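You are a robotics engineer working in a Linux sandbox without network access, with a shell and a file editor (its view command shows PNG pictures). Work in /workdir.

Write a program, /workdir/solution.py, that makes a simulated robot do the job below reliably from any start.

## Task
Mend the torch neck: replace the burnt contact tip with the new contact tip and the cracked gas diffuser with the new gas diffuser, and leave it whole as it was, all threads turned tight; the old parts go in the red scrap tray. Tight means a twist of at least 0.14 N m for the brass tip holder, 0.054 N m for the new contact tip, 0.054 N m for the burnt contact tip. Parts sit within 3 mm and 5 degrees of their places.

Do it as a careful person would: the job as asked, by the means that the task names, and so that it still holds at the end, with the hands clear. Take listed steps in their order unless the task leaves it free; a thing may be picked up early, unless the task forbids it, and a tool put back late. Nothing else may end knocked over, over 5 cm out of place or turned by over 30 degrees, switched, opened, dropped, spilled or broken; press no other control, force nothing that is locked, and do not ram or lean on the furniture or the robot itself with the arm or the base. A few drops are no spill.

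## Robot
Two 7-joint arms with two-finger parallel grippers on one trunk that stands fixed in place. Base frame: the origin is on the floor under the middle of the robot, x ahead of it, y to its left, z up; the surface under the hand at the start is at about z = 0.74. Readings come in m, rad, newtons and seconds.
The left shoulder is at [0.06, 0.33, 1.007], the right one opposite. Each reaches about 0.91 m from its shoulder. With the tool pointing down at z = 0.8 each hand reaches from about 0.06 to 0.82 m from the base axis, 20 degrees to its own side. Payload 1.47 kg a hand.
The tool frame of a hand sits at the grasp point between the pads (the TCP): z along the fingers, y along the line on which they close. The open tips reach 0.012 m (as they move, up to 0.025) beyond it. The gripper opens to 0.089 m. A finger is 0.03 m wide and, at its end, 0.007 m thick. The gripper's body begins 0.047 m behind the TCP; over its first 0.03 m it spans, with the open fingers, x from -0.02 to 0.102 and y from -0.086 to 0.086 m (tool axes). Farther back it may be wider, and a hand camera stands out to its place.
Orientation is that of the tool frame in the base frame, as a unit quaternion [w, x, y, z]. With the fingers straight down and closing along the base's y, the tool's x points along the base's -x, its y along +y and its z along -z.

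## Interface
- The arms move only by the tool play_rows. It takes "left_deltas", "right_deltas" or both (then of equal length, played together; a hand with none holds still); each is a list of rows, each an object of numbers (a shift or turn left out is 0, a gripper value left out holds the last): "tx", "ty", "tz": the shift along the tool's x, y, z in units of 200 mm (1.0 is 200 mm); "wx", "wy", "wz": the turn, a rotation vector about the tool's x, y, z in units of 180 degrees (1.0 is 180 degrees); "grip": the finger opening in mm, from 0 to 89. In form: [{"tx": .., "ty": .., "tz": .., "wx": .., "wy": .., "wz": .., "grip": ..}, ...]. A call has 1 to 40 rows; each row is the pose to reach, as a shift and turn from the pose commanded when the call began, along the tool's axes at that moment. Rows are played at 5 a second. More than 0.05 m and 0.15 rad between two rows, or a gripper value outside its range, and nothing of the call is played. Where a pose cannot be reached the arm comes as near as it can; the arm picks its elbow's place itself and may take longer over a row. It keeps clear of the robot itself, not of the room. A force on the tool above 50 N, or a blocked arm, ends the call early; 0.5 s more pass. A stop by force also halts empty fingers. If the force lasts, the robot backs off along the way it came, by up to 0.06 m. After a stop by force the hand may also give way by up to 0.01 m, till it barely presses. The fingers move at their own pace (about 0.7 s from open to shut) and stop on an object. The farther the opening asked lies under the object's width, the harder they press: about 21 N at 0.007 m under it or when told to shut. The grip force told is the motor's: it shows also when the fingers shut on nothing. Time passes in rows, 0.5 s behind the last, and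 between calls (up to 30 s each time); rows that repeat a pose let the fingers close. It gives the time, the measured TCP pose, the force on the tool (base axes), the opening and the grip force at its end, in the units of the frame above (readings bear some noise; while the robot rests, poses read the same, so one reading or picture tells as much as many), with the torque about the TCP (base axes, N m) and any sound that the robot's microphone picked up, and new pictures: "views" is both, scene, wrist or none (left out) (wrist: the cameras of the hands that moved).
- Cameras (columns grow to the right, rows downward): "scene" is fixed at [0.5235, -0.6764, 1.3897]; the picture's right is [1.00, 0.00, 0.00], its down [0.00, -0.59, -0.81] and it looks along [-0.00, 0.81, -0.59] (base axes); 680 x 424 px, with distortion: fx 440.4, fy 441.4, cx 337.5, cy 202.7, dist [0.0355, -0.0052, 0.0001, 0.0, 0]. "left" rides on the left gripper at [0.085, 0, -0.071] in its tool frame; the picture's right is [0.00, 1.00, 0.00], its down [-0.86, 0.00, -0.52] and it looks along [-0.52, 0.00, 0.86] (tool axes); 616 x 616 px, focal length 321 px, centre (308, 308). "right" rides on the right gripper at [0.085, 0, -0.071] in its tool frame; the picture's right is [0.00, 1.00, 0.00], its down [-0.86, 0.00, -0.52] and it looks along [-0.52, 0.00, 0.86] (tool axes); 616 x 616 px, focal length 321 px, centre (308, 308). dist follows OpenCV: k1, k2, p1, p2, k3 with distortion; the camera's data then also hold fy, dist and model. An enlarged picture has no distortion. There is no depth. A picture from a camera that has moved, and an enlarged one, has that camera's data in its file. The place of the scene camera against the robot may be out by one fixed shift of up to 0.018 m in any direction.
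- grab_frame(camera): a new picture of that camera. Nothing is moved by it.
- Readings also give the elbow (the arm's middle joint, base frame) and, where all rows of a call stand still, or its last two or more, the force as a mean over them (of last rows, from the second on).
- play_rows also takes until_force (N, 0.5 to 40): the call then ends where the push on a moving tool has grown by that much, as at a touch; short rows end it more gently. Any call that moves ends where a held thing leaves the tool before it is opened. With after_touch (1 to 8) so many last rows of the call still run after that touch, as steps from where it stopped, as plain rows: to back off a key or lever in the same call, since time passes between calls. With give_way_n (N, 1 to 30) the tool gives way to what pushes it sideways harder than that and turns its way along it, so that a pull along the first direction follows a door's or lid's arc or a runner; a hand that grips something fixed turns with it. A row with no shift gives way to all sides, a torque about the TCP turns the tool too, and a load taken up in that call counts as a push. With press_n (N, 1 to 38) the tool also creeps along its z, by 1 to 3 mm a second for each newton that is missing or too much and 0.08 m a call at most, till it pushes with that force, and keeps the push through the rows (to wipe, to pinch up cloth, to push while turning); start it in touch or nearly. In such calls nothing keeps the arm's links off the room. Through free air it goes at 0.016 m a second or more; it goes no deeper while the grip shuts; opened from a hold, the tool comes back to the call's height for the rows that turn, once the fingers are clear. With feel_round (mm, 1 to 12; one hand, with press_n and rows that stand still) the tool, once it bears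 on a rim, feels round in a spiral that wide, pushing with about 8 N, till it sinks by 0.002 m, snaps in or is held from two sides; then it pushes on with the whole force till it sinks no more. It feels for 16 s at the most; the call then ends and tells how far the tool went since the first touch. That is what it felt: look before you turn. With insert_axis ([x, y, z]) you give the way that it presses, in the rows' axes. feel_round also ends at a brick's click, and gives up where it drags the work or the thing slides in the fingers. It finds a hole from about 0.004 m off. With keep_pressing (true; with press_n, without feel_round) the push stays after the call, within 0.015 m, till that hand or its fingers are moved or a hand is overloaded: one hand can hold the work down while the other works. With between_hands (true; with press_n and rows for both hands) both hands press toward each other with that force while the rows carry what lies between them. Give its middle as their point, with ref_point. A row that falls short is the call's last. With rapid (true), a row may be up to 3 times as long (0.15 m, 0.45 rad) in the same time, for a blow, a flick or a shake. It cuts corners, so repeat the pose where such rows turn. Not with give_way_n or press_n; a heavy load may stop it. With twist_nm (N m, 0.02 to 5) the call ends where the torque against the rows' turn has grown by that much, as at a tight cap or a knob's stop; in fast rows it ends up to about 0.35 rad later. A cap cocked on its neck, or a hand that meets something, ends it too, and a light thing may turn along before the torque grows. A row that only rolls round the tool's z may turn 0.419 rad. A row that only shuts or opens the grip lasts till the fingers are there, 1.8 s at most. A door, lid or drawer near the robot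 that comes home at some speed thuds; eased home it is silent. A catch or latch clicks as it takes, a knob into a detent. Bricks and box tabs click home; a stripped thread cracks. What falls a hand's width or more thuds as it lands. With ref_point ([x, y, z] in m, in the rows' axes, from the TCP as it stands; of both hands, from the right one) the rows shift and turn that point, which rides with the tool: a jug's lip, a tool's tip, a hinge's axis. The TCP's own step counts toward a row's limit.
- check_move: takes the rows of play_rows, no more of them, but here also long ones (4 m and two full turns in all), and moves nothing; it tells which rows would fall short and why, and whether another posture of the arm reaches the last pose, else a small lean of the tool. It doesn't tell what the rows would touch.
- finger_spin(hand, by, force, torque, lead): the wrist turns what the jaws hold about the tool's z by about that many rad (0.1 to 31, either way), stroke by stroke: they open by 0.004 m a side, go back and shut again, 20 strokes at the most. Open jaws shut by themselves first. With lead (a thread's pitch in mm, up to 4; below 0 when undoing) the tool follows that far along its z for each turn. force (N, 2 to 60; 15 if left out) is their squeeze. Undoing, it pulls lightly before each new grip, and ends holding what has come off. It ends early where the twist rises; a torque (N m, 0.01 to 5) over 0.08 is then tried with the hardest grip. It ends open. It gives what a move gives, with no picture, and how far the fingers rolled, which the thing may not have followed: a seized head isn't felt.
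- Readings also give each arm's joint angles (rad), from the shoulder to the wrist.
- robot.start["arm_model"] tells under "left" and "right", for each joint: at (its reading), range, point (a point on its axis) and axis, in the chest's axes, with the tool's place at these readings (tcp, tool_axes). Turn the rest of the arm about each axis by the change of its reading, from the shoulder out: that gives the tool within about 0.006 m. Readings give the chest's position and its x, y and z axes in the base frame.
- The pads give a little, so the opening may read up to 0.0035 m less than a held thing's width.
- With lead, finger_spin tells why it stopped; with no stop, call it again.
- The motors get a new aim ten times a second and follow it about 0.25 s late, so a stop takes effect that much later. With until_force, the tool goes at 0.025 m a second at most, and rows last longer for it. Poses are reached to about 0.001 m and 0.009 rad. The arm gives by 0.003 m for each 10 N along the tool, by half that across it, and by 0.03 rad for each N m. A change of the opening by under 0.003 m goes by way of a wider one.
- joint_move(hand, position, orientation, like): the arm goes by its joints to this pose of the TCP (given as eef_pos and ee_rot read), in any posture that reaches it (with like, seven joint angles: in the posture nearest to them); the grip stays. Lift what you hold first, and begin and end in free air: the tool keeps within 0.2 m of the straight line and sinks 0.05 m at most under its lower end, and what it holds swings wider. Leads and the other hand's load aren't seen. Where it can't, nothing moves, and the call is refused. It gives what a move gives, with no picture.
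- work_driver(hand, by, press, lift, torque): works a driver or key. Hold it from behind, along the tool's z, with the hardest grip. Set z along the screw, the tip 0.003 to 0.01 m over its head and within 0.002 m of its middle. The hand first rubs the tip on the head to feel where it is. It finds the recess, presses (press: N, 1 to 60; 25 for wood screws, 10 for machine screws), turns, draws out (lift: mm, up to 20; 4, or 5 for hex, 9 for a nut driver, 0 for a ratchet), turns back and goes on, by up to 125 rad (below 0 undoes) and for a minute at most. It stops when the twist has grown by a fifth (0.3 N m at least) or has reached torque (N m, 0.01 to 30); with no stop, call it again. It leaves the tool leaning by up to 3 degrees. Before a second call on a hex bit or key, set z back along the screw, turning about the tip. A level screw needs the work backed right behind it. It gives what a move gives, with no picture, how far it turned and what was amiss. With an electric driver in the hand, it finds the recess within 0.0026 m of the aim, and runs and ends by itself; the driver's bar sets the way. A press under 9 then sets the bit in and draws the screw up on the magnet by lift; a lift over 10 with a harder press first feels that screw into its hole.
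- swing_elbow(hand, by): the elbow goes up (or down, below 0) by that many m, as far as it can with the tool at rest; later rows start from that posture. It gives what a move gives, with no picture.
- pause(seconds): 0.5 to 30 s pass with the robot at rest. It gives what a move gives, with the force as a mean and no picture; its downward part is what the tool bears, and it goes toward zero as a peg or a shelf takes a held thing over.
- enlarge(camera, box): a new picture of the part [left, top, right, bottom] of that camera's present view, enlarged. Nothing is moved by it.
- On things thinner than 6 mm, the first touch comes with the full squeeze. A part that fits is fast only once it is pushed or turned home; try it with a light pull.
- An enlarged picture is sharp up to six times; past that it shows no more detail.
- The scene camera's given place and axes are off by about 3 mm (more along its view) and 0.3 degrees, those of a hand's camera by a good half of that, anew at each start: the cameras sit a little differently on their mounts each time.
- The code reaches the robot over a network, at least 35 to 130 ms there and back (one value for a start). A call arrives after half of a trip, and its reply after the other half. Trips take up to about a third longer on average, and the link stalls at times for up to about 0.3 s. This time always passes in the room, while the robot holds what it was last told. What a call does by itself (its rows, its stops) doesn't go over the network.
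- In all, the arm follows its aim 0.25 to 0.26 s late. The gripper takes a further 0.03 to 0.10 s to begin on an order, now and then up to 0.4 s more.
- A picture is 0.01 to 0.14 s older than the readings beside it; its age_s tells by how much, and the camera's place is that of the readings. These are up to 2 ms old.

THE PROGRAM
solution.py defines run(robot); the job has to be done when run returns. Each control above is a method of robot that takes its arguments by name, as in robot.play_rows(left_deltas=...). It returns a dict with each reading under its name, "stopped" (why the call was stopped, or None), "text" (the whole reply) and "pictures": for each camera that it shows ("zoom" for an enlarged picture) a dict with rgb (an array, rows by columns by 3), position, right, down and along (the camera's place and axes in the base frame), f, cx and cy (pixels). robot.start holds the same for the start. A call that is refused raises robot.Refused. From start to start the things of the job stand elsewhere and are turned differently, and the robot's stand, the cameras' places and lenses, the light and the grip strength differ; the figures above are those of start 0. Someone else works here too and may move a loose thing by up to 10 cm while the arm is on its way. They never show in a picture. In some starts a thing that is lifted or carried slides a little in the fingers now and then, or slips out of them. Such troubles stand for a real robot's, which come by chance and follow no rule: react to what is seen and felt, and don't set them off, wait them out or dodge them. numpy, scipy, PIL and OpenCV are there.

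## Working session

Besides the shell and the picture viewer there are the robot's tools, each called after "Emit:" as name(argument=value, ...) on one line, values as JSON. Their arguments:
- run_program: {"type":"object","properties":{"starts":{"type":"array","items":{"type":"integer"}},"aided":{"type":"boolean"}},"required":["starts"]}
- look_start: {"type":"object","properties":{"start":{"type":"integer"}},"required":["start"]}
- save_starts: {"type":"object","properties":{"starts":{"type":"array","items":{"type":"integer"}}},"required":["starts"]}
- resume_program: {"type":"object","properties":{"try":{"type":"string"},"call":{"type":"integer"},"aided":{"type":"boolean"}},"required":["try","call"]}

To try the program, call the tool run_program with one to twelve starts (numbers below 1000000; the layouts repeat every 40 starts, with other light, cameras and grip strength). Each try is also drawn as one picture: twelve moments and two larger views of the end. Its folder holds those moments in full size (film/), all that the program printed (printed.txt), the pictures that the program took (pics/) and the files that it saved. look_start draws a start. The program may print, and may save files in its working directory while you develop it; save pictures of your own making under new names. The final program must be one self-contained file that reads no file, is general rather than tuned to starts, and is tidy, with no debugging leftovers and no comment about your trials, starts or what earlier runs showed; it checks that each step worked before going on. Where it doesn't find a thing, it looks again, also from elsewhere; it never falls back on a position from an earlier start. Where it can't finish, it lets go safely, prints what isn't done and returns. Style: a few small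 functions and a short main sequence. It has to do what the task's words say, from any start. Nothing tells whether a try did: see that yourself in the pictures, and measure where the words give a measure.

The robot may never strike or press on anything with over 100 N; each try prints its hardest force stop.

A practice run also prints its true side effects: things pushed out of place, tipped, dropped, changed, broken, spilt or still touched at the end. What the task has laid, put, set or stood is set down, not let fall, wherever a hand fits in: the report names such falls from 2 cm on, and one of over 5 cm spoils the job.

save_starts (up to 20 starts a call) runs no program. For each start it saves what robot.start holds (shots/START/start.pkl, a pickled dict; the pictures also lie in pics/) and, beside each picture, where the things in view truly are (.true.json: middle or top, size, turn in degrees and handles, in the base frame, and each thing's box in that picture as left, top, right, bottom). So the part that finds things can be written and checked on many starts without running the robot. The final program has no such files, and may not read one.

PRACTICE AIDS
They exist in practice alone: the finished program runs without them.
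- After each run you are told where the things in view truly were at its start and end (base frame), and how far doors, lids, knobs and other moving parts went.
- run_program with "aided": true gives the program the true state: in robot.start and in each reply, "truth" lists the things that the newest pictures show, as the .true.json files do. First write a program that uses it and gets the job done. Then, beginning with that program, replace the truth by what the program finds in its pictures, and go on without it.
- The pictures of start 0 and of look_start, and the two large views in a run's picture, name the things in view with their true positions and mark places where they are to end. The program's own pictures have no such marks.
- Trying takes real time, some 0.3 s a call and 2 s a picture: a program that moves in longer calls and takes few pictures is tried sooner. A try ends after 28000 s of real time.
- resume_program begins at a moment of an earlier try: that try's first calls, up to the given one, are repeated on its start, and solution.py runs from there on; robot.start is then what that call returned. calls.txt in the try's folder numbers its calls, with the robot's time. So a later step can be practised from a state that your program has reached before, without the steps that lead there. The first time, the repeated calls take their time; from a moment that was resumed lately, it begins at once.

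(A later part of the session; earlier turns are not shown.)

Emit:
run_program(starts=[13,39,8,14,22,28,7,9,38,16], aided=true)

```text
start 13: the program ran to its end; ended at 921 s after 510 calls; force stops 0; side effects: none; picture: runs/028_start13/film.png
truly, at the start (base frame, m): new gas diffuser middle [0.455, 0.047, 0.749], turned 124.0 degrees; new contact tip middle [0.578, 0.093, 0.756], turned 107.0 degrees; copper nozzle middle [0.545, -0.1, 0.879], turned -90.0 degrees; burnt contact tip middle [0.545, -0.1, 0.904], turned -90.0 degrees; neck scrap tray top [0.548, -0.308, 0.744], turned -98.0 degrees
truly, at the end (base frame, m): brown insulator middle [0.545, -0.1, 0.86], turned -90.0 degrees; new gas diffuser middle [0.545, -0.1, 0.883], turned 106.0 degrees; brass tip holder middle [0.545, -0.1, 0.879], turned -103.0 degrees; new contact tip middle [0.545, -0.1, 0.904], turned -7.0 degrees; copper nozzle middle [0.545, -0.1, 0.879], turned -79.0 degrees; burnt contact tip middle [0.539, -0.272, 0.75], turned -130.0 degrees; cracked gas diffuser middle [0.547, -0.33, 0.753], turned 153.0 degrees; neck scrap tray top [0.548, -0.308, 0.744], turned -98.0 degrees; red scrap tray middle [0.548, -0.308, 0.752], turned -98.0 degrees
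t 921.0 458  new contact tip lay hemmed in | 481  new contact tip lay hemmed in | 522  new contact tip lay hemmed in | 544  new contact tip lay hemmed in | 734  new contact tip did not go in

start 39: the program ran to its end; ended at 856 s after 467 calls; force stops 0; side effects: neck nozzle was dropped, not set down; picture: runs/028_start39/film.png
truly, at the start (base frame, m): new gas diffuser middle [0.434, 0.117, 0.749], turned 176.0 degrees; new contact tip middle [0.615, 0.083, 0.756], turned 28.0 degrees; copper nozzle middle [0.545, -0.05, 0.879], turned -90.0 degrees; burnt contact tip middle [0.545, -0.05, 0.904], turned -90.0 degrees; neck scrap tray top [0.504, -0.235, 0.744], turned 159.0 degrees
truly, at the end (base frame, m): brown insulator middle [0.545, -0.05, 0.86], turned -90.0 degrees; new gas diffuser middle [0.545, -0.05, 0.883], turned 168.0 degrees; brass tip holder middle [0.545, -0.05, 0.879], turned -103.0 degrees; new contact tip middle [0.545, -0.05, 0.904], turned -89.0 degrees; copper nozzle middle [0.546, -0.051, 0.879], turned -39.0 degrees; burnt contact tip middle [0.46, -0.215, 0.75], turned -1.0 degrees; cracked gas diffuser middle [0.526, -0.243, 0.753], turned -74.0 degrees; neck scrap tray top [0.504, -0.235, 0.744], turned 159.0 degrees; red scrap tray middle [0.504, -0.235, 0.752], turned 159.0 degrees
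t 856.0 396 new gas diffuser did not go in

start 8: the program ran to its end; ended at 839 s after 453 calls; force stops 0; side effects: none; picture: runs/028_start8/film.png
truly, at the start (base frame, m): new gas diffuser middle [0.43, 0.038, 0.749], turned -28.0 degrees; new contact tip middle [0.417, -0.137, 0.756], turned 21.0 degrees; copper nozzle middle [0.545, -0.05, 0.879], turned -90.0 degrees; burnt contact tip middle [0.545, -0.05, 0.904], turned -90.0 degrees; neck scrap tray top [0.53, -0.25, 0.744], turned -85.0 degrees
truly, at the end (base frame, m): brown insulator middle [0.545, -0.05, 0.86], turned -90.0 degrees; new contact tip middle [0.545, -0.05, 0.904], turned 2.0 degrees; copper nozzle middle [0.545, -0.05, 0.879], turned 75.0 degrees; burnt contact tip middle [0.54, -0.217, 0.75], turned 165.0 degrees; cracked gas diffuser middle [0.532, -0.263, 0.754], turned 107.0 degrees; neck scrap tray top [0.53, -0.25, 0.744], turned -85.0 degrees; red scrap tray middle [0.53, -0.25, 0.752], turned -85.0 degrees
t 838.9

start 14: the program ran to its end; ended at 862 s after 492 calls; force stops 0; side effects: none; picture: runs/028_start14/film.png
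truly, at the start (base frame, m): new gas diffuser middle [0.655, 0.143, 0.749], turned -113.0 degrees; new contact tip middle [0.568, 0.046, 0.756], turned 85.0 degrees; copper nozzle middle [0.645, -0.05, 0.879], turned -90.0 degrees; burnt contact tip middle [0.645, -0.05, 0.904], turned -90.0 degrees; neck scrap tray top [0.564, -0.112, 0.744], turned -77.0 degrees
truly, at the end (base frame, m): new contact tip middle [0.645, -0.05, 0.904], turned 147.0 degrees; copper nozzle middle [0.646, -0.05, 0.879], turned -87.0 degrees; burnt contact tip middle [0.56, -0.162, 0.75], turned -81.0 degrees; cracked gas diffuser middle [0.588, -0.109, 0.753], turned -118.0 degrees; neck scrap tray top [0.56, -0.111, 0.744], turned -75.0 degrees
t 862.0 837 nozzle: the nozzle is not home

start 22: the program ran to its end; ended at 1100 s after 768 calls; force stops 0; side effects: none; picture: runs/028_start22/film.png
truly, at the start (base frame, m): new gas diffuser middle [0.562, 0.266, 0.749], turned -6.0 degrees; new contact tip middle [0.544, 0.019, 0.756], turned 70.0 degrees; copper nozzle middle [0.645, 0.05, 0.879], turned -90.0 degrees; burnt contact tip middle [0.645, 0.05, 0.904], turned -90.0 degrees; neck scrap tray top [0.639, -0.108, 0.744], turned -113.0 degrees
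truly, at the end (base frame, m): brown insulator middle [0.645, 0.05, 0.86], turned -90.0 degrees; new gas diffuser middle [0.645, 0.05, 0.883], turned -38.0 degrees; brass tip holder middle [0.645, 0.05, 0.879], turned -105.0 degrees; new contact tip middle [0.487, -0.111, 0.756], turned 80.0 degrees; copper nozzle middle [0.387, -0.038, 0.754], turned -40.0 degrees; burnt contact tip middle [0.656, -0.109, 0.75], turned 120.0 degrees; cracked gas diffuser middle [0.638, -0.152, 0.754], turned 149.0 degrees; neck scrap tray top [0.646, -0.132, 0.744], turned -114.0 degrees
Stopped, as the right hand did not get where it was sent. Not done: fitting the new tip, putting the nozzle back.
t 1099.6 382 urnt contact tip lay hemmed in | 426 urnt contact tip lay hemmed in | 1044  did not get where it was sent | 1047  did not get where it was sent | 1050  did not get where it was sent | 1053  did not get where it was sent | 1053  did not get where it was sent | 1056  did not get where it was sent | 1060  did not get where it was sent | 1063  did not get where it was sent | 1066  did not get where it was sent | 1069

start 28: the program ran to its end; ended at 343 s after 305 calls; force stops 0; side effects: none; picture: runs/028_start28/film.png
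truly, at the start (base frame, m): new gas diffuser middle [0.544, 0.104, 0.749], turned -94.0 degrees; new contact tip middle [0.547, -0.002, 0.756], turned -6.0 degrees; copper nozzle middle [0.645, 0.1, 0.879], turned -90.0 degrees; burnt contact tip middle [0.645, 0.1, 0.904], turned -90.0 degrees; neck scrap tray top [0.642, -0.044, 0.744], turned -110.0 degrees
truly, at the end (base frame, m): brown insulator middle [0.645, 0.1, 0.86], turned -90.0 degrees; new gas diffuser middle [0.544, 0.104, 0.749], turned -94.0 degrees; brass tip holder middle [0.645, 0.1, 0.879], turned -90.0 degrees; new contact tip middle [0.547, -0.002, 0.756], turned -6.0 degrees; copper nozzle middle [0.393, -0.035, 0.754], turned -43.0 degrees; burnt contact tip middle [0.645, 0.1, 0.904], turned -90.0 degrees; cracked gas diffuser middle [0.641, 0.12, 0.758], turned -62.0 degrees; neck scrap tray top [0.642, -0.045, 0.744], turned -109.0 degrees
Stopped, as the cracked gas diffuser cannot be grasped. Not done: scrapping the cracked diffuser, tightening the holder, scrapping the burnt tip, checking the tray, fitting the new diffuser, fitting the new tip, putting the nozzle back.
t 342.8 112 gas diffuser cannot be grasped | 168 diffuser is nowhere to be seen | 181 gas diffuser cannot be grasped | 244 diffuser is nowhere to be seen | 260 gas diffuser cannot be grasped | 324 diffuser is nowhere to be seen | 339 gas diffuser cannot be grasped | 339 gas diffuser cannot be grasped

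start 7: the program ran to its end; ended at 690 s after 332 calls; force stops 0; side effects: none; picture: runs/028_start7/film.png
truly, at the start (base frame, m): new gas diffuser middle [0.61, 0.248, 0.749], turned -107.0 degrees; new contact tip middle [0.68, 0.284, 0.756], turned -168.0 degrees; copper nozzle middle [0.595, 0.1, 0.879], turned -90.0 degrees; burnt contact tip middle [0.595, 0.1, 0.904], turned -90.0 degrees; neck scrap tray top [0.516, -0.032, 0.744], turned -88.0 degrees
truly, at the end (base frame, m): brown insulator middle [0.595, 0.1, 0.86], turned -90.0 degrees; new gas diffuser middle [0.595, 0.1, 0.883], turned -100.0 degrees; brass tip holder middle [0.595, 0.1, 0.879], turned -104.0 degrees; new contact tip middle [0.595, 0.1, 0.904], turned -146.0 degrees; copper nozzle middle [0.595, 0.1, 0.879], turned -22.0 degrees; burnt contact tip middle [0.517, -0.01, 0.76], turned -99.0 degrees; cracked gas diffuser middle [0.515, -0.057, 0.753], turned -36.0 degrees; neck scrap tray top [0.516, -0.032, 0.744], turned -88.0 degrees
t 690.4

start 9: the program ran to its end; ended at 718 s after 382 calls; force stops 0; side effects: none; picture: runs/028_start9/film.png
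truly, at the start (base frame, m): new gas diffuser middle [0.552, 0.084, 0.749], turned -128.0 degrees; new contact tip middle [0.649, -0.074, 0.756], turned -47.0 degrees; copper nozzle middle [0.645, 0.05, 0.879], turned -90.0 degrees; burnt contact tip middle [0.645, 0.05, 0.904], turned -90.0 degrees; neck scrap tray top [0.551, -0.094, 0.744], turned -19.0 degrees
truly, at the end (base frame, m): brown insulator middle [0.645, 0.05, 0.86], turned -90.0 degrees; new gas diffuser middle [0.645, 0.05, 0.883], turned -147.0 degrees; brass tip holder middle [0.645, 0.05, 0.879], turned -104.0 degrees; new contact tip middle [0.645, 0.05, 0.904], turned -83.0 degrees; copper nozzle middle [0.644, 0.05, 0.879], turned -92.0 degrees; burnt contact tip middle [0.529, -0.086, 0.75], turned 60.0 degrees; cracked gas diffuser middle [0.571, -0.132, 0.754], turned 114.0 degrees; neck scrap tray top [0.551, -0.095, 0.744], turned -20.0 degrees
t 717.9

start 38: the program ran to its end; ended at 724 s after 386 calls; force stops 0; side effects: none; picture: runs/028_start38/film.png
truly, at the start (base frame, m): new gas diffuser middle [0.544, 0.393, 0.749], turned -66.0 degrees; new contact tip middle [0.634, 0.217, 0.756], turned 64.0 degrees; copper nozzle middle [0.545, 0.1, 0.879], turned -90.0 degrees; burnt contact tip middle [0.545, 0.1, 0.904], turned -90.0 degrees; neck scrap tray top [0.397, 0.043, 0.744], turned -74.0 degrees; red scrap tray middle [0.397, 0.043, 0.752], turned -74.0 degrees
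truly, at the end (base frame, m): brown insulator middle [0.545, 0.1, 0.86], turned -90.0 degrees; new gas diffuser middle [0.545, 0.1, 0.883], turned 20.0 degrees; brass tip holder middle [0.545, 0.1, 0.879], turned -103.0 degrees; new contact tip middle [0.545, 0.1, 0.904], turned -128.0 degrees; copper nozzle middle [0.545, 0.1, 0.879], turned -94.0 degrees; burnt contact tip middle [0.39, 0.071, 0.76], turned -19.0 degrees; cracked gas diffuser middle [0.403, 0.021, 0.753], turned 35.0 degrees; neck scrap tray top [0.397, 0.043, 0.744], turned -74.0 degrees
t 723.6

start 16: the program ran to its end; ended at 836 s after 466 calls; force stops 0; side effects: none; picture: runs/028_start16/film.png
truly, at the start (base frame, m): new gas diffuser middle [0.498, 0.182, 0.749], turned -110.0 degrees; new contact tip middle [0.453, 0.251, 0.756], turned -64.0 degrees; copper nozzle middle [0.545, 0.0, 0.879], turned -90.0 degrees; burnt contact tip middle [0.545, 0.0, 0.904], turned -90.0 degrees; neck scrap tray top [0.474, -0.165, 0.744], turned -86.0 degrees; red scrap tray middle [0.474, -0.165, 0.752], turned -86.0 degrees
truly, at the end (base frame, m): brown insulator middle [0.545, 0.0, 0.86], turned -90.0 degrees; new gas diffuser middle [0.545, 0.0, 0.883], turned 161.0 degrees; brass tip holder middle [0.545, 0.0, 0.879], turned -104.0 degrees; new contact tip middle [0.545, 0.0, 0.904], turned 133.0 degrees; copper nozzle middle [0.545, 0.0, 0.879], turned -104.0 degrees; burnt contact tip middle [0.476, -0.204, 0.75], turned -152.0 degrees; cracked gas diffuser middle [0.489, -0.15, 0.753], turned -164.0 degrees; neck scrap tray top [0.474, -0.163, 0.744], turned -86.0 degrees; red scrap tray middle [0.474, -0.163, 0.752], turned -86.0 degrees
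t 836.3 495  new contact tip lay hemmed in
```

```bash
cd /workdir; grep -v "play_r\|pause\|colour\|tray" runs/028_start22/log.txt | awk -F'[][]' '$2>340' | grep -v "s=0.[123]" | cut -c1-190 | head -70; awk -F'[][]' '$2>1030 && $2<1048' runs/028_start22/log.txt | cut -c1-330
```

```text
[ 363.6]    see#184 examine burnt contact tip r s=0.73 [ 0.6315 -0.0044  0.746 ] ax [-0.95 -0.31  0.  ] TRUE [0.63, -0.005, 0.746] tilt 90
[ 375.4] draw clear burnt contact tip right [ 0.6313 -0.0049  0.7719] [-253.   24.] short by 1.7
[ 382.5] RETRY scrap: the burnt contact tip lay hemmed in
[ 383.5]    see#194 examine burnt contact tip r s=0.63 [ 0.6472 -0.0444  0.75  ] ax [-0.95 -0.32  0.  ] TRUE [0.645, -0.043, 0.746] tilt 90
[ 407.7]    see#207 examine burnt contact tip r s=0.76 [ 0.6465 -0.0422  0.746 ] ax [-0.95 -0.3   0.  ] TRUE [0.645, -0.043, 0.746] tilt 90
[ 419.1] draw clear burnt contact tip right [ 0.6439 -0.0349  0.772 ] [-251.    0.] short by -0.4
[ 425.6] RETRY scrap: the burnt contact tip lay hemmed in
[ 426.7]    see#217 examine burnt contact tip r s=0.77 [ 0.6426 -0.0255  0.746 ] ax [-0.95 -0.3   0.  ] TRUE [0.641, -0.026, 0.746] tilt 90
[ 431.9]    see#222 examine burnt contact tip r s=0.64 [ 0.6409 -0.0248  0.746 ] ax [-0.95 -0.3   0.  ] TRUE [0.641, -0.026, 0.746] tilt 90
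[ 431.9] pick burnt contact tip right [ 0.6369 -0.0261  0.769 ] [-163.  -12.]
[ 437.8]    see#227 examine burnt contact tip r s=0.55 [ 0.64   -0.0248  0.7459] ax [-0.95 -0.31  0.  ] TRUE [0.641, -0.026, 0.746] tilt 90
[ 447.8] SLID s=0.54 burnt contact tip by [-1.3 -1.1  2. ] 1.0 deg
[ 447.8]    see#235 inspect burnt contact tip r s=0.54 same=False tool [-1.9 -1.1 27.1] ax [-0.958 -0.    -0.287] exp [-0.5  0.  25.1] TRUE [ 1.3  0.  24.9] tilt 90
[ 451.7]    see#239 inspect burnt contact tip r s=0.62 same=True tool [-1.5 -1.4 27.1] ax [-0.953 -0.001 -0.304] exp [-1.9 -0.  27.1] TRUE [ 0.5  0.4 25.3] tilt 76
[ 451.7] put burnt contact tip right [ 0.6564 -0.1098  0.7795] [-150.    0.]
[ 460.3]    touched at -2.0 mm, force [0.3 0.2 0.3]
[ 466.1]    see#250 examine burnt contact tip r s=0.60 [ 0.6564 -0.107   0.7524] ax [-0.79 -0.45  0.41] TRUE [0.656, -0.109, 0.75] tilt 90
[ 466.1]    see#254 examine cracked gas diffuser r s=0.73 [ 0.6378 -0.1502  0.7539] ax [0.52 0.86 0.  ] TRUE [0.638, -0.152, 0.754] tilt 90
[ 466.1] == fitting the new diffuser
[ 475.1]    see#261 examine new gas diffuser l s=0.80 [0.5625 0.2661 0.7491] ax [0. 0. 1.] TRUE [0.562, 0.266, 0.749] tilt 0
[ 475.1] pick new gas diffuser left [0.5625 0.2661 0.769 ] [60.  0.]
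[ 479.9]    see#265 examine new gas diffuser l s=0.77 [0.5626 0.2654 0.7494] ax [0. 0. 1.] TRUE [0.562, 0.266, 0.749] tilt 0
[ 488.1] DROPPED new gas diffuser near [0.5641 0.2659 0.9999]
[ 490.6] RETRY fit_diffuser: the new gas diffuser slipped out of the fingers
[ 490.6]    see#275 examine new gas diffuser l s=0.80 [0.5631 0.2632 0.7491] ax [0. 0. 1.] TRUE [0.562, 0.263, 0.749] tilt 0
[ 493.5]    see#279 examine new gas diffuser l s=0.78 [0.5632 0.2629 0.7491] ax [0. 0. 1.] TRUE [0.562, 0.263, 0.749] tilt 0
[ 493.5] pick new gas diffuser left [0.5632 0.2629 0.769 ] [60.  0.]
[ 497.4]    see#282 examine new gas diffuser l s=0.79 [0.5633 0.2627 0.7495] ax [0. 0. 1.] TRUE [0.562, 0.263, 0.749] tilt 0
[ 506.5] SLID s=0.59 new gas diffuser by [-2.6 -1.2  3.7] -2.6 deg
[ 506.5]    see#290 inspect new gas diffuser l s=0.59 same=False tool [-3.3 -1.2 23.4] ax [-0.047 -0.    -0.999] exp [-0.7 -0.  19.7] TRUE [-0.7 -0.6 19.7] tilt 0
[ 509.3] SLID s=0.59 new gas diffuser by [-0.2 -0.9  0.1] -0.0 deg
[ 509.3]    see#293 inspect new gas diffuser l s=0.59 same=True tool [-3.4 -0.9 23.5] ax [-0.047  0.001 -0.999] exp [-3.3 -0.  23.4] TRUE [-0.1  0.  20.1] tilt 3
[ 509.3] put new gas diffuser left [0.4835 0.1254 0.7724] [60.  3.]
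[ 517.7]    touched at -3.0 mm, force [-0.2  1.4  0.6]
[ 524.5]    see#305 examine new gas diffuser l s=0.77 [0.4865 0.1269 0.7492] ax [-0.  0.  1.] TRUE [0.486, 0.127, 0.749] tilt 0
[ 524.5] pick new gas diffuser left [0.4865 0.1269 0.769 ] [60.  0.]
[ 530.0]    see#310 examine new gas diffuser l s=0.78 [0.4864 0.1264 0.7495] ax [-0.  0.  1.] TRUE [0.486, 0.127, 0.749] tilt 0
[ 538.9]    see#318 inspect new gas diffuser l s=0.61 same=True tool [-0.  -1.3 20.1] ax [ 0.003 -0.    -1.   ] exp [ 0.1 -0.  20. ] TRUE [-0.4 -0.7 20.3] tilt 0
[ 542.7]    see#322 inspect new gas diffuser l s=0.68 same=True tool [-0.2 -1.1 19.9] ax [ 0.002 -0.    -1.   ] exp [ 0.1 -0.  20. ] TRUE [-0.1 -0.  20.9] tilt 0
[ 552.3]    insert new gas diffuser: in by [-0.1032  0.0404  0.0941] force [-0.4  0.3 -0.3]
[ 558.9]    felt round: in by [ 0.9968 -0.6596 19.3941] force [ 0.1 -0.7  0. ]
[ 563.3]    see#335 on torch new gas diffuser l s=0.64 [0.6456 0.0495 0.8837] ax [ 0. -0.  1.] TRUE [0.645, 0.05, 0.883] tilt 0
[ 563.3]    height new gas diffuser 0.5 True
[ 563.3] == fitting the new tip
[ 567.6]    see#341 examine new contact tip l s=0.61 [0.5452 0.019  0.7565] ax [0. 0. 1.] TRUE [0.544, 0.019, 0.756] tilt 0
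[ 567.6] pick new contact tip left [0.5452 0.019  0.776 ] [15.  0.]
[ 572.9]    see#346 examine new contact tip l s=0.67 [0.5453 0.0187 0.7564] ax [0. 0. 1.] TRUE [0.544, 0.019, 0.756] tilt 0
[ 582.2]    see#354 inspect new contact tip l s=0.79 same=True tool [-0.2 -0.8 18.7] ax [-0.002 -0.002 -1.   ] exp [-0.4 -0.  19.5] TRUE [ 1.3  0.1 18.9] tilt 0
[ 585.4]    see#357 inspect new contact tip l s=0.75 same=True tool [-0.5 -0.8 19.2] ax [-0.003 -0.    -1.   ] exp [-0.4 -0.  19.5] TRUE [ 1.3  0.1 18.9] tilt 0
[ 589.1] DROPPED new contact tip near [0.6462 0.0491 0.9347]
[ 603.8]    insert new contact tip: in by [-0.507  -1.1365 -4.4339] force [-0.1 -0.1  0.1]
[ 609.5]    felt round: in by [-0.207  -1.2365 -4.3339] force [ 0.1  0.  -0.1]
[ 616.5] RETRY fit_tip: the new contact tip slipped out of the fingers
[ 616.5]    see#382 examine new contact tip l s=0.52 [0.4875 0.0555 0.746 ] ax [-0.9  -0.43  0.  ] TRUE [0.487, 0.056, 0.746] tilt 90
[ 621.1]    see#386 examine new contact tip l s=0.65 [0.4874 0.0558 0.746 ] ax [-0.91 -0.42  0.  ] TRUE [0.487, 0.056, 0.746] tilt 90
[ 621.1] pick new contact tip left [0.4842 0.0543 0.7664] [25.  0.]
[ 625.3]    see#389 examine new contact tip l s=0.69 [0.4877 0.0556 0.7459] ax [-0.91 -0.42  0.  ] TRUE [0.487, 0.056, 0.746] tilt 90
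[ 634.3]    see#397 inspect new contact tip l s=0.83 same=True tool [-3.1 -1.4 21.1] ax [ 1.     0.    -0.004] exp [-3.2 -0.  20.8] TRUE [-2.2 -0.6 21.1] tilt 90
[ 637.9]    see#400 inspect new contact tip l s=0.80 same=True tool [-3.5 -1.  21.1] ax [ 1.    -0.    -0.008] exp [-3.2 -0.  20.8] TRUE [-2.1  0.4 20.9] tilt 90
[ 637.9] put new contact tip left [0.5026 0.0684 0.7669] [15.  0.]
[ 646.9]    touched at -0.4 mm, force [0.  0.5 1. ]
[ 662.0]    see#415 examine new contact tip l s=0.65 [0.5073 0.0684 0.7459] ax [-0.97 -0.25 -0.  ] TRUE [0.506, 0.069, 0.746] tilt 90
[ 662.0] pick new contact tip left [0.4933 0.0648 0.7674] [194. -58.]
[ 666.8]    see#419 examine new contact tip l s=0.68 [0.5072 0.0677 0.7461] ax [-0.97 -0.26 -0.  ] TRUE [0.506, 0.069, 0.746] tilt 90
[ 675.9]    see#427 inspect new contact tip l s=0.68 same=True tool [-11.4   1.1  25.4] ax [-0.539 -0.001 -0.842] exp [-10.2  -0.   24. ] TRUE [-11.1   0.4  23. ] tilt 90
[ 681.6] SLID s=0.61 new contact tip by [-1.4  1.3 -1.4] -3.9 deg
[ 681.6]    see#431 inspect new contact tip l s=0.61 same=False tool [-11.5   1.3  22.7] ax [-0.603  0.    -0.798] exp [-10.2  -0.   24. ] TRUE [-10.8   0.3  22.2] tilt 0
[ 681.6] put new contact tip left [0.5117 0.0913 0.7677] [255.  37.]
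[ 694.9]    touched at 1.4 mm, force [-0.4  0.7 -0.1]
[ 702.5]    see#446 examine new contact tip l s=0.62 [0.5058 0.0669 0.7565] ax [ 0. -0.  1.] TRUE [0.505, 0.068, 0.756] tilt 0
[1030.8]       .702 r play_r 1  p[0.5255 0.038  0.7831] a[-52.5 -58. ] w25.5/0.0 F[ 0.5 -0.6 -0.8] Tz0.02 j[ 2.7 -1.6 -1.8  1.5 -0.5  1.2 -1.6] 
[1032.0]       .703 r play_r 3 {'until_force': 3} p[0.5245 0.0383 0.7702] a[-52.3 -57.8] w25.5/0.0 F[-0.1 -0.7  0.9] Tz0.03 j[ 2.7 -1.6 -1.8  1.4 -0.5  1.2 -1.6] 
[1032.7]       .704 r play_r 1  p[0.5252 0.0378 0.7675] a[-52.3 -58.2] w25.5/0.2 F[0.1 0.8 0.4] Tz0.02 j[ 2.7 -1.6 -1.8  1.4 -0.5  1.2 -1.6] 
[1033.7]       .705 r play_r 1 {'grip': 0} p[0.5251 0.0378 0.7676] a[-52.5 -58.1] w11.8/27.5 F[-0.5  0.8 -0.1] Tz0.05 j[ 2.7 -1.6 -1.8  1.4 -0.5  1.2 -1.6] 
[1035.1]       .706 r play_r 4  p[0.5246 0.0379 0.7988] a[-52.5 -58.1] w11.8/28.3 F[ 0.7  0.1 -0.4] Tz-0.02 j[ 2.7 -1.6 -1.8  1.5 -0.5  1.2 -1.6] 
[1037.6]       .707 r play_r 9  p[0.5259 0.0382 0.9988] a[-52.4 -58.1] w11.8/27.3 F[-0.1  0.6  0. ] Tz-0.02 j[ 2.7 -1.3 -1.6  1.4 -0.4  1.4 -1.4] 
[1038.7]       .708 r pause 0  p[0.5258 0.0383 0.9987] a[-52.4 -58.1] w11.8/27.4 F[-0.3 -0.2 -0.7] Tz-0.01 j[ 2.7 -1.3 -1.6  1.4 -0.4  1.4 -1.4] 
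[1038.7]    see#709 inspect new contact tip r s=0.71 same=True tool [-11.4  -1.5  26. ] ax [-0.536 -0.    -0.844] exp [-10.4  -0.   24.4] TRUE [-9.2 -0.3 26.3] tilt 90
[1041.4]       .710 r play_r 13  p[0.5016 0.0705 0.9996] a[-47.4   0.7] w11.8/28.0 F[ 0.2 -0.2 -0.5] Tz0.0 j[ 3.1 -1.  -1.6  1.3 -1.   1.7 -1.1] !! ['right hand out of reach, approached as far as the arm can: row 9 (row 9: joint 1 at its end (1 is at the shoulder); short by 0.002 m and 0.07 rad)']
[1042.2]       .711 r play_r 5  p[0.5021 0.0696 0.9994] a[-47.5   1.5] w11.8/28.1 F[ 0.1 -0.1 -1. ] Tz0.02 j[ 3.1 -1.  -1.6  1.3 -1.   1.7 -1.1] !! ['right hand out of reach, approached as far as the arm can: row 1 (row 1: joint 1 at its end (1 is at the shoulder); short by 0.004 m and 0.105 rad)']
[1043.0]       .712 r play_r 5  p[0.5018 0.0697 0.9994] a[-47.5   1.4] w11.8/27.5 F[-0.5  0.  -0.4] Tz0.03 j[ 3.1 -1.  -1.6  1.3 -1.   1.7 -1.1] !! ['right hand out of reach, approached as far as the arm can: row 1 (row 1: joint 1 at its end (1 is at the shoulder); short by 0.005 m and 0.105 rad)']
[1043.7]       .713 r play_r 3  p[0.5028 0.0686 1.004 ] a[-47.5   1.4] w11.8/28.0 F[-0.9  1.1 -0.1] Tz0.0 j[ 3.1 -1.  -1.6  1.3 -1.   1.7 -1.1] !! ['right hand out of reach, approached as far as the arm can: row 1 (row 1: joint 1 at its end (1 is at the shoulder); short by 0.019 m and 0.0 rad)']
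[1043.7] RETRY fit_tip: the right hand did not get where it was sent
[1044.6]       .714 r play_r 5  p[0.5021 0.0676 1.0039] a[-47.5   1.7] w11.8/27.7 F[ 0.1  0.5 -1.1] Tz-0.04 j[ 3.1 -1.  -1.6  1.3 -1.   1.7 -1.1] !! ['right hand out of reach, approached as far as the arm can: row 1 (row 1: joint 1 at its end (1 is at the shoulder); short by 0.003 m and 0.105 rad)']
[1045.3]       .715 r play_r 5  p[0.5022 0.0676 1.0039] a[-47.5   2.2] w11.8/28.5 F[ 0.5  0.3 -0.4] Tz-0.01 j[ 3.1 -1.  -1.6  1.3 -1.   1.7 -1.1] !! ['right hand out of reach, approached as far as the arm can: row 1 (row 1: joint 1 at its end (1 is at the shoulder); short by 0.004 m and 0.105 rad)']
[1046.1]       .716 r play_r 5  p[0.5021 0.0677 1.0037] a[-47.5   2.2] w11.8/28.0 F[-0.2  0.  -0.9] Tz-0.01 j[ 3.1 -1.  -1.6  1.3 -1.   1.7 -1.1] !! ['right hand out of reach, approached as far as the arm can: row 1 (row 1: joint 1 at its end (1 is at the shoulder); short by 0.005 m and 0.105 rad)']
[1047.0]       .717 r play_r 3  p[0.5024 0.0668 1.0086] a[-47.5   2.2] w11.8/28.7 F[-0.7  0.   0.1] Tz0.01 j[ 3.1 -1.  -1.6  1.3 -1.1  1.7 -1. ] !! ['right hand out of reach, approached as far as the arm can: row 1 (row 1: joint 1 at its end (1 is at the shoulder); short by 0.018 m and 0.0 rad)']
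[1047.0] RETRY fit_tip: the right hand did not get where it was sent
[1047.8]       .718 r play_r 5  p[0.5025 0.0667 1.0084] a[-47.5   2.6] w11.8/27.6 F[0.2 0.5 0.4] Tz-0.01 j[ 3.1 -1.  -1.6  1.3 -1.1  1.7 -1. ] !! ['right hand out of reach, approached as far as the arm can: row 1 (row 1: joint 1 at its end (1 is at the shoulder); short by 0.004 m and 0.105 rad)']
```

```bash
cd /workdir; grep -v "play_r\|pause\|colour\|tray" runs/028_start22/log.txt | awk -F'[][]' '$2>700 && $2<1030' | grep -v "s=0.[123]" | cut -c1-190 | grep -v examine; awk -F'[][]' '$2>585 && $2<617' runs/028_start22/log.txt | grep -v pause| cut -c1-250 | tail -12;  grep "r play_r" runs/028_start22/log.txt | sed 's/.*\(p\[[^]]*\] a\[[^]]*\]\).*\(j\[[^]]*\]\).*/\1 \2/' | awk 'NR%6==0' | tail -32
```

```text
[ 702.5] pick new contact tip left [0.5058 0.0669 0.776 ] [255.   0.]
[ 716.1] RETRY fit_tip: the new contact tip slipped out of the fingers
[ 722.3] pick new contact tip left [0.4312 0.0984 0.7664] [157.   0.]
[ 736.3]    see#475 inspect new contact tip l s=0.79 same=True tool [-3.   0.5 19.6] ax [ 1.     0.    -0.005] exp [-3.1  0.  19.8] TRUE [-3.6  0.3 20. ] tilt 90
[ 739.3]    see#478 inspect new contact tip l s=0.81 same=True tool [-3.4  0.2 20.1] ax [1.    0.    0.002] exp [-3.1  0.  19.8] TRUE [-4.3 -0.1 20.3] tilt 90
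[ 739.3] put new contact tip left [0.428  0.107  0.7658] [135.   0.]
[ 748.0]    touched at -0.4 mm, force [0.2 0.  0.9]
[ 760.8] pick new contact tip right [0.4362 0.0974 0.7674] [-46. -58.]
[ 774.7]    see#504 inspect new contact tip r s=0.72 same=True tool [-11.6  -1.4  25.7] ax [-0.513 -0.002 -0.859] exp [-10.1  -0.   23.6] TRUE [-8.5  0.2 25.7] tilt 90
[ 780.5]    see#508 inspect new contact tip r s=0.68 same=True tool [-9.9 -1.5 25.8] ax [-0.518  0.    -0.856] exp [-10.1  -0.   23.6] TRUE [-9.1 -0.5 25.1] tilt 1
[ 783.1]    see#512 inspect new contact tip r s=0.70 same=True tool [-10.1  -1.1  26. ] ax [-0.519  0.    -0.855] exp [-10.1  -0.   23.6] TRUE [-9.1  0.3 25.2] tilt 1
[ 783.1] put new contact tip right [0.3875 0.1197 0.7713] [-30.  32.]
[ 787.0] RETRY fit_tip: the new contact tip slipped out of the fingers
[ 801.5] pick new contact tip left [0.3858 0.0795 0.7801] [60. 32.]
[ 817.2] SLID s=0.57 new contact tip by [ 1.8 -1.1 -2.6] -3.9 deg
[ 817.2]    see#537 inspect new contact tip l s=0.57 same=False tool [10.2 -1.1 19. ] ax [ 0.461 -0.003  0.887] exp [ 8.3 -0.  21.6] TRUE [10.1 -0.2 20.6] tilt 180
[ 819.8] SLID s=0.56 new contact tip by [ 1.7 -0.8 -1.3] -3.6 deg
[ 819.8]    see#540 inspect new contact tip l s=0.56 same=False tool [11.8 -0.8 17.7] ax [ 0.398 -0.003  0.917] exp [10.2 -0.  19. ] TRUE [ 9.5 -0.5 20.5] tilt 176
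[ 819.8] put new contact tip left [0.4076 0.1125 0.7775] [60. 23.]
[ 828.6]    touched at 3.6 mm, force [-0.1  0.2  0.4]
[ 836.5] pick new contact tip left [0.4033 0.106  0.7801] [60. 32.]
[ 850.0] SLID s=0.53 new contact tip by [ 2.2 -0.9 -0.7] -4.3 deg
[ 850.0]    see#565 inspect new contact tip l s=0.53 same=False tool [10.7 -0.9 21.9] ax [0.449 0.    0.894] exp [ 8.5  0.  22.6] TRUE [ 9.6 -0.4 23. ] tilt 180
[ 852.5] SLID s=0.53 new contact tip by [ 0.9 -0.7 -0.3] 0.5 deg
[ 852.5]    see#568 inspect new contact tip l s=0.53 same=True tool [11.5 -0.7 21.6] ax [ 0.457 -0.001  0.89 ] exp [10.7 -0.  21.9] TRUE [10.4  0.1 22.7] tilt 175
[ 852.5] put new contact tip left [0.4056 0.109  0.7809] [60. 27.]
[ 860.5]    touched at 1.1 mm, force [-0.4  0.4 -0.4]
[ 867.4] pick new contact tip left [0.4033 0.1058 0.7801] [60. 32.]
[ 881.9] SLID s=0.52 new contact tip by [-2.1 -0.9  2.2] 12.7 deg
[ 881.9]    see#592 inspect new contact tip l s=0.52 same=False tool [ 6.7 -0.9 24.9] ax [ 0.75  -0.     0.662] exp [ 8.8 -0.  22.7] TRUE [10.1  0.3 22. ] tilt 180
[ 886.5] SLID s=0.62 new contact tip by [-4.1 -1.   9.1] 0.0 deg
[ 886.5]    see#595 inspect new contact tip l s=0.62 same=False tool [ 2.5 -1.  34. ] ax [ 0.75  -0.001  0.662] exp [ 6.7 -0.  24.9] TRUE [10.6 -0.  21.9] tilt 107
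[ 890.1] SLID s=0.59 new contact tip by [ 1.1 -1.  -1.5] -2.5 deg
[ 890.1]    see#600 inspect new contact tip l s=0.59 same=False tool [ 3.7 -1.  32.5] ax [0.706 0.001 0.708] exp [ 2.5 -0.  34. ] TRUE [10.3 -0.1 21.4] tilt 107
[ 893.0]    see#604 inspect new contact tip l s=0.60 same=True tool [ 3.3 -1.1 32.8] ax [0.702 0.001 0.713] exp [ 3.7 -0.  32.5] TRUE [10.  -0.1 21.8] tilt 103
[ 893.0] put new contact tip left [0.4838 0.1273 0.7664] [ 45. -45.]
[ 901.6]    touched at 2.1 mm, force [ 0.7 -0.3 -0.9]
[ 946.1] pick new contact tip right [0.469  0.1186 0.7674] [-137.  -58.]
[ 961.2]    see#649 inspect new contact tip r s=0.61 same=True tool [-11.6  -1.7  23.7] ax [-0.536  0.003 -0.844] exp [-11.1  -0.   23.8] TRUE [-9.9 -0.3 24.7] tilt 90
[ 970.4]    see#655 inspect new contact tip r s=0.66 same=True tool [-11.5  -1.7  25.9] ax [-0.528  0.001 -0.849] exp [-11.1  -0.   23.8] TRUE [-10.4   0.2  25.2] tilt 0
[ 972.8]    see#659 inspect new contact tip r s=0.72 same=True tool [-11.9  -1.5  26.3] ax [-0.54   0.    -0.842] exp [-11.1  -0.   23.8] TRUE [-9.6  0.1 25.3] tilt 0
[ 975.2]    see#663 inspect new contact tip r s=0.71 same=True tool [-11.6  -1.9  26.4] ax [-0.543  0.001 -0.839] exp [-11.1  -0.   23.8] TRUE [-10.   -0.4  25.6] tilt 0
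[ 975.2] put new contact tip right [0.5213 0.0536 0.7708] [-225.   32.]
[ 982.8]    touched at 1.8 mm, force [ 0.1  0.  -0.3]
[1002.1] pick new contact tip left [0.5064 0.0673 0.776 ] [60.  0.]
[1016.5] RETRY fit_tip: the new contact tip slipped out of the fingers
[1025.5] pick new contact tip right [0.5248 0.0402 0.7673] [-52. -58.]
[ 602.7]       .372 l play_r 8 {'until_force': 3} p[0.6458 0.0502 0.9345] a[19.6  0.1] w11.9/28.4 F[-1.1  1.1 -0.1] Tz-0.03 j[ 0.5  0.7 -0.2  1.2  0.1  1.3 -2.4] !! ["stopped in row 3 (left hand): the force on the tool changed by as much as was asked
[ 603.8]    insert new contact tip: in by [-0.507  -1.1365 -4.4339] force [-0.1 -0.1  0.1]
[ 608.4]       .374 l play_r 2 {'press_n': 8, 'feel_round': 3} p[0.6455 0.0503 0.9344] a[19.4  0.9] w11.9/27.8 F[-0.3 -0.1 -0.4] Tz-0.02 j[ 0.5  0.7 -0.1  1.2  0.1  1.2 -2.4] !! ['the left tool went since the first touch: [-0.0004, 0.0002, -0.0001]',
[ 609.5]    felt round: in by [-0.207  -1.2365 -4.3339] force [ 0.1  0.  -0.1]
[ 610.2]       .376 l play_r 1 {'grip': 0} p[0.6455 0.0503 0.9344] a[19.4  0.9] w11.9/27.9 F[ 0.7  0.3 -0.9] Tz0.04 j[ 0.5  0.6 -0.1  1.2  0.1  1.2 -2.4] 
[ 611.8]       .377 l play_r 5 {'until_force': 5} p[0.6456 0.0506 0.9378] a[19.4  0.9] w11.9/27.9 F[ 0.1 -0.6 -0.2] Tz-0.01 j[ 0.5  0.6 -0.1  1.2  0.1  1.3 -2.4] 
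[ 613.0]       .378 l play_r 3  p[0.6434 0.0512 0.9998] a[19.4  0.8] w11.9/28.5 F[ 0.   0.1 -1. ] Tz-0.04 j[ 0.5  0.6 -0.1  1.1  0.1  1.4 -2.4] 
[ 615.5]       .379 l play_r 4  p[0.506  0.0643 0.9996] a[15.2  0.3] w0.1/22.2 F[0.1 0.4 0.4] Tz0.01 j[ 0.6  0.1 -0.1  1.8  0.   1.2 -2.3] !! ['heard: thud', 'stopped in row 4 (left hand): the held thing left the tool; the commanded pose is now the m
[ 616.5] RETRY fit_tip: the new contact tip slipped out of the fingers
[ 616.5]    tray [ 644. -132.] [118.  90.] 66 leaflet 1.00
[ 616.5]    see#382 examine new contact tip l s=0.52 [0.4875 0.0555 0.746 ] ax [-0.9  -0.43  0.  ] TRUE [0.487, 0.056, 0.746] tilt 90
[ 616.5]    colour new contact tip 1.14 0.69 0.47
p[ 0.5187 -0.1592  1.0011] a[-88.5  -0. ] j[ 0.5  0.  -0.2  1.9  0.   1.2 -1.2]
p[ 0.5172 -0.1595  0.7666] a[-87.2   0.2] j[ 0.5  0.4 -0.2  2.2  0.1  0.6 -1.3]
p[ 0.6355 -0.1186  0.9997] a[-120.1   -0.1] j[ 0.5  0.5 -0.3  1.3  0.1  1.4 -0.8]
p[ 0.6319 -0.1218  0.9997] a[-120.    -0.1] j[ 0.5  0.5 -0.2  1.3  0.1  1.4 -0.8]
p[ 0.6328 -0.0053  1.003 ] a[-253.2   23.9] j[ 0.4  0.6 -0.1  1.1  0.5  1.4  1.5]
p[ 0.6445 -0.0416  0.7745] a[-253.3   24.3] j[ 0.4  0.9 -0.1  1.4  0.6  1.   1.3]
p[ 0.4753 -0.0886  1.1503] a[-89.5   0.1] j[ 0.5  0.1  0.   1.4 -0.   1.6 -1.1]
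p[ 0.6446 -0.0354  0.7836] a[-250.9    0. ] j[ 0.8  0.9 -0.5  1.3  0.4  1.   1.5]
p[ 0.63   -0.0301  1.0002] a[-162.2    0. ] j[ 0.6  0.7 -0.3  1.   0.2  1.5  0.1]
p[ 0.6351 -0.0258  0.7706] a[-163.   -12.6] j[ 0.7  0.7 -0.2  1.7  0.2  0.5  0.1]
p[ 0.6565 -0.1095  0.8112] a[-150.2   -0.1] j[ 0.5  0.7 -0.2  1.4  0.2  1.  -0.3]
p[ 0.361  -0.4301  1.0831] a[-59.7   0.2] j[ 0.4 -0.6 -0.5  2.2 -0.3  1.5 -2.1]
p[0.4365 0.0958 0.7829] a[-45.8 -57.9] j[ 0.7  0.8 -0.2  1.6  1.2  1.4 -2.5]
p[0.4095 0.1214 0.9987] a[-30.5  32.2] j[ 1.5  0.4 -0.4  1.6 -0.4  1.3 -1.4]
p[ 0.5161 -0.4791  1.0012] a[-59.9   0. ] j[ 1.5 -0.8 -1.4  1.9 -0.8  1.5 -1.8]
p[0.4691 0.1194 0.793 ] a[-136.7  -58. ] j[ 1.7  1.1 -1.   2.2 -0.3 -0.9  1. ]
p[0.4664 0.1181 1.0017] a[-136.7  -57.8] j[ 2.   0.4 -1.3  2.3 -0.8 -0.4  1. ]
p[0.5212 0.055  0.9996] a[-225.4   32.1] j[ 0.9  0.7 -0.7  1.2  0.9  1.7  1. ]
p[0.5208 0.0519 1.0003] a[-224.7   32.1] j[ 0.9  0.7 -0.7  1.2  0.9  1.7  1. ]
p[0.5256 0.0414 1.0004] a[-52.1 -57.8] j[ 2.7 -1.3 -1.6  1.4 -0.3  1.4 -1.4]
p[0.5246 0.0379 0.7988] a[-52.5 -58.1] j[ 2.7 -1.6 -1.8  1.5 -0.5  1.2 -1.6]
p[0.5021 0.0676 1.0039] a[-47.5   1.7] j[ 3.1 -1.  -1.6  1.3 -1.   1.7 -1.1]
p[0.5027 0.0656 1.0081] a[-48.   3.] j[ 3.1 -1.  -1.6  1.3 -1.1  1.7 -1. ]
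p[0.5048 0.0621 1.0174] a[-48.5   4.2] j[ 3.1 -1.  -1.6  1.3 -1.1  1.7 -1. ]
p[0.5079 0.0592 1.0215] a[-48.9   5.4] j[ 3.1 -1.  -1.6  1.3 -1.1  1.7 -1. ]
p[0.5101 0.0548 1.0294] a[-49.9   6.5] j[ 3.1 -0.9 -1.6  1.3 -1.1  1.8 -1. ]
p[0.5121 0.0515 1.0348] a[-50.4   7.4] j[ 3.1 -0.9 -1.6  1.3 -1.1  1.8 -1. ]
p[ 0.4622 -0.1099  0.9976] a[-0.3 32. ] j[ 0.7 -0.3 -0.1  2.5 -0.6  0.6 -2.1]
p[ 0.4636 -0.1109  0.8019] a[-0.4 31.9] j[ 0.5  0.2 -0.   2.5 -1.6  0.2 -1.2]
p[ 0.3616 -0.429   1.0777] a[-59.8   0.1] j[ 0.3 -0.6 -0.4  2.2 -0.2  1.5 -2.2]
```

```bash
cd /workdir; ls; wc -l src/*.py; cat tmp/build.sh; cat src/a_base.py
```

```text
bak
pics
runs
shots
solution.py
src
start0
tmp
   69 src/a_base.py
  203 src/b_vision.py
  227 src/c_hand.py
  281 src/d_bench.py
  426 src/e_job.py
   45 src/z_debug.py
 1251 total
#!/bin/bash
cd /workdir
python - "$@" <<'P'
import sys
parts=['a_base','b_vision','c_hand','d_bench','e_job']
s='\n\n'.join(open(f'src/{p}.py').read() for p in parts)
if 'final' in sys.argv:
    s=''.join(l for l in s.splitlines(True) if '# DEBUG' not in l)
else:
    s+='\n\n'+open('src/z_debug.py').read()
    for a in sys.argv[1:]: s+='\n\n'+open(a).read()
open('solution.py','w').write(s); compile(s,'solution.py','exec'); print(len(s.splitlines()),'lines')
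P
"""Mends the torch neck: swaps the contact tip and the gas diffuser and tightens every thread."""
from collections import namedtuple
from functools import cached_property
from itertools import chain, product

import cv2
import numpy as np
from scipy import ndimage
from scipy.spatial.transform import Rotation as Rot

UP = np.array([0.0, 0.0, 1.0])
DOWN = Rot.from_quat([0, 1, 0, 0])
TABLE = 0.74
PLATE_TOP, BLOCK_TOP, TRAY_RIM = TABLE + 0.006, TABLE + 0.011, TABLE + 0.025
HEXAGON, HOLDER_TOP, TORCH_TOP = TABLE + 0.124, TABLE + 0.154, TABLE + 0.18
TRAVEL_Z = TORCH_TOP + 0.08
TRAY_SIZE = np.array([0.118, 0.088])
THREAD_PITCH = 1.25
FINGERTIP = 0.025
FINGER_ROW = 358
CELL = 0.002
LEANS = (0, 12, -12, 24, -24, 35, -35, -46, -58)
MISSES = 3
CLEAR_MATCH, GOOD_MATCH, FAIR_MATCH, FAINT_MATCH = 0.6, 0.5, 0.42, 0.3

Pose = namedtuple('Pose', 'middle axis')


class Stuck(Exception):
    """A step cannot be finished."""


class Retry(Exception):
    """Something went amiss that a fresh look and another go may mend."""


def orient(yaw, pitch=0.0):
    """Tool orientation: turned by yaw about the vertical, leaning by pitch toward its camera (degrees)."""
    return Rot.from_euler('ZY', [yaw, -pitch], degrees=True) * DOWN


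def at(point, z):
    return np.array([point[0], point[1], z])


def apart(a, b):
    return float(np.hypot(a[0] - b[0], a[1] - b[1]))


def unit(vectors):
    return vectors / np.maximum(np.linalg.norm(vectors, axis=-1, keepdims=True), 1e-12)


def heading(degrees):
    return np.array([np.cos(np.radians(degrees)), np.sin(np.radians(degrees)), 0.0])


def direction(vector):
    return np.degrees(np.arctan2(vector[1], vector[0]))


def stands(axis):
    return abs(axis[2]) > 0.99


def column(middle, radius, top, foot=TABLE):
    """Points on an upright cylinder."""
    ring = np.array([at(middle, 0) + radius * heading(a) for a in range(0, 360, 30)])
    return np.vstack([ring + z * UP for z in np.arange(top, foot, -0.012)])
```

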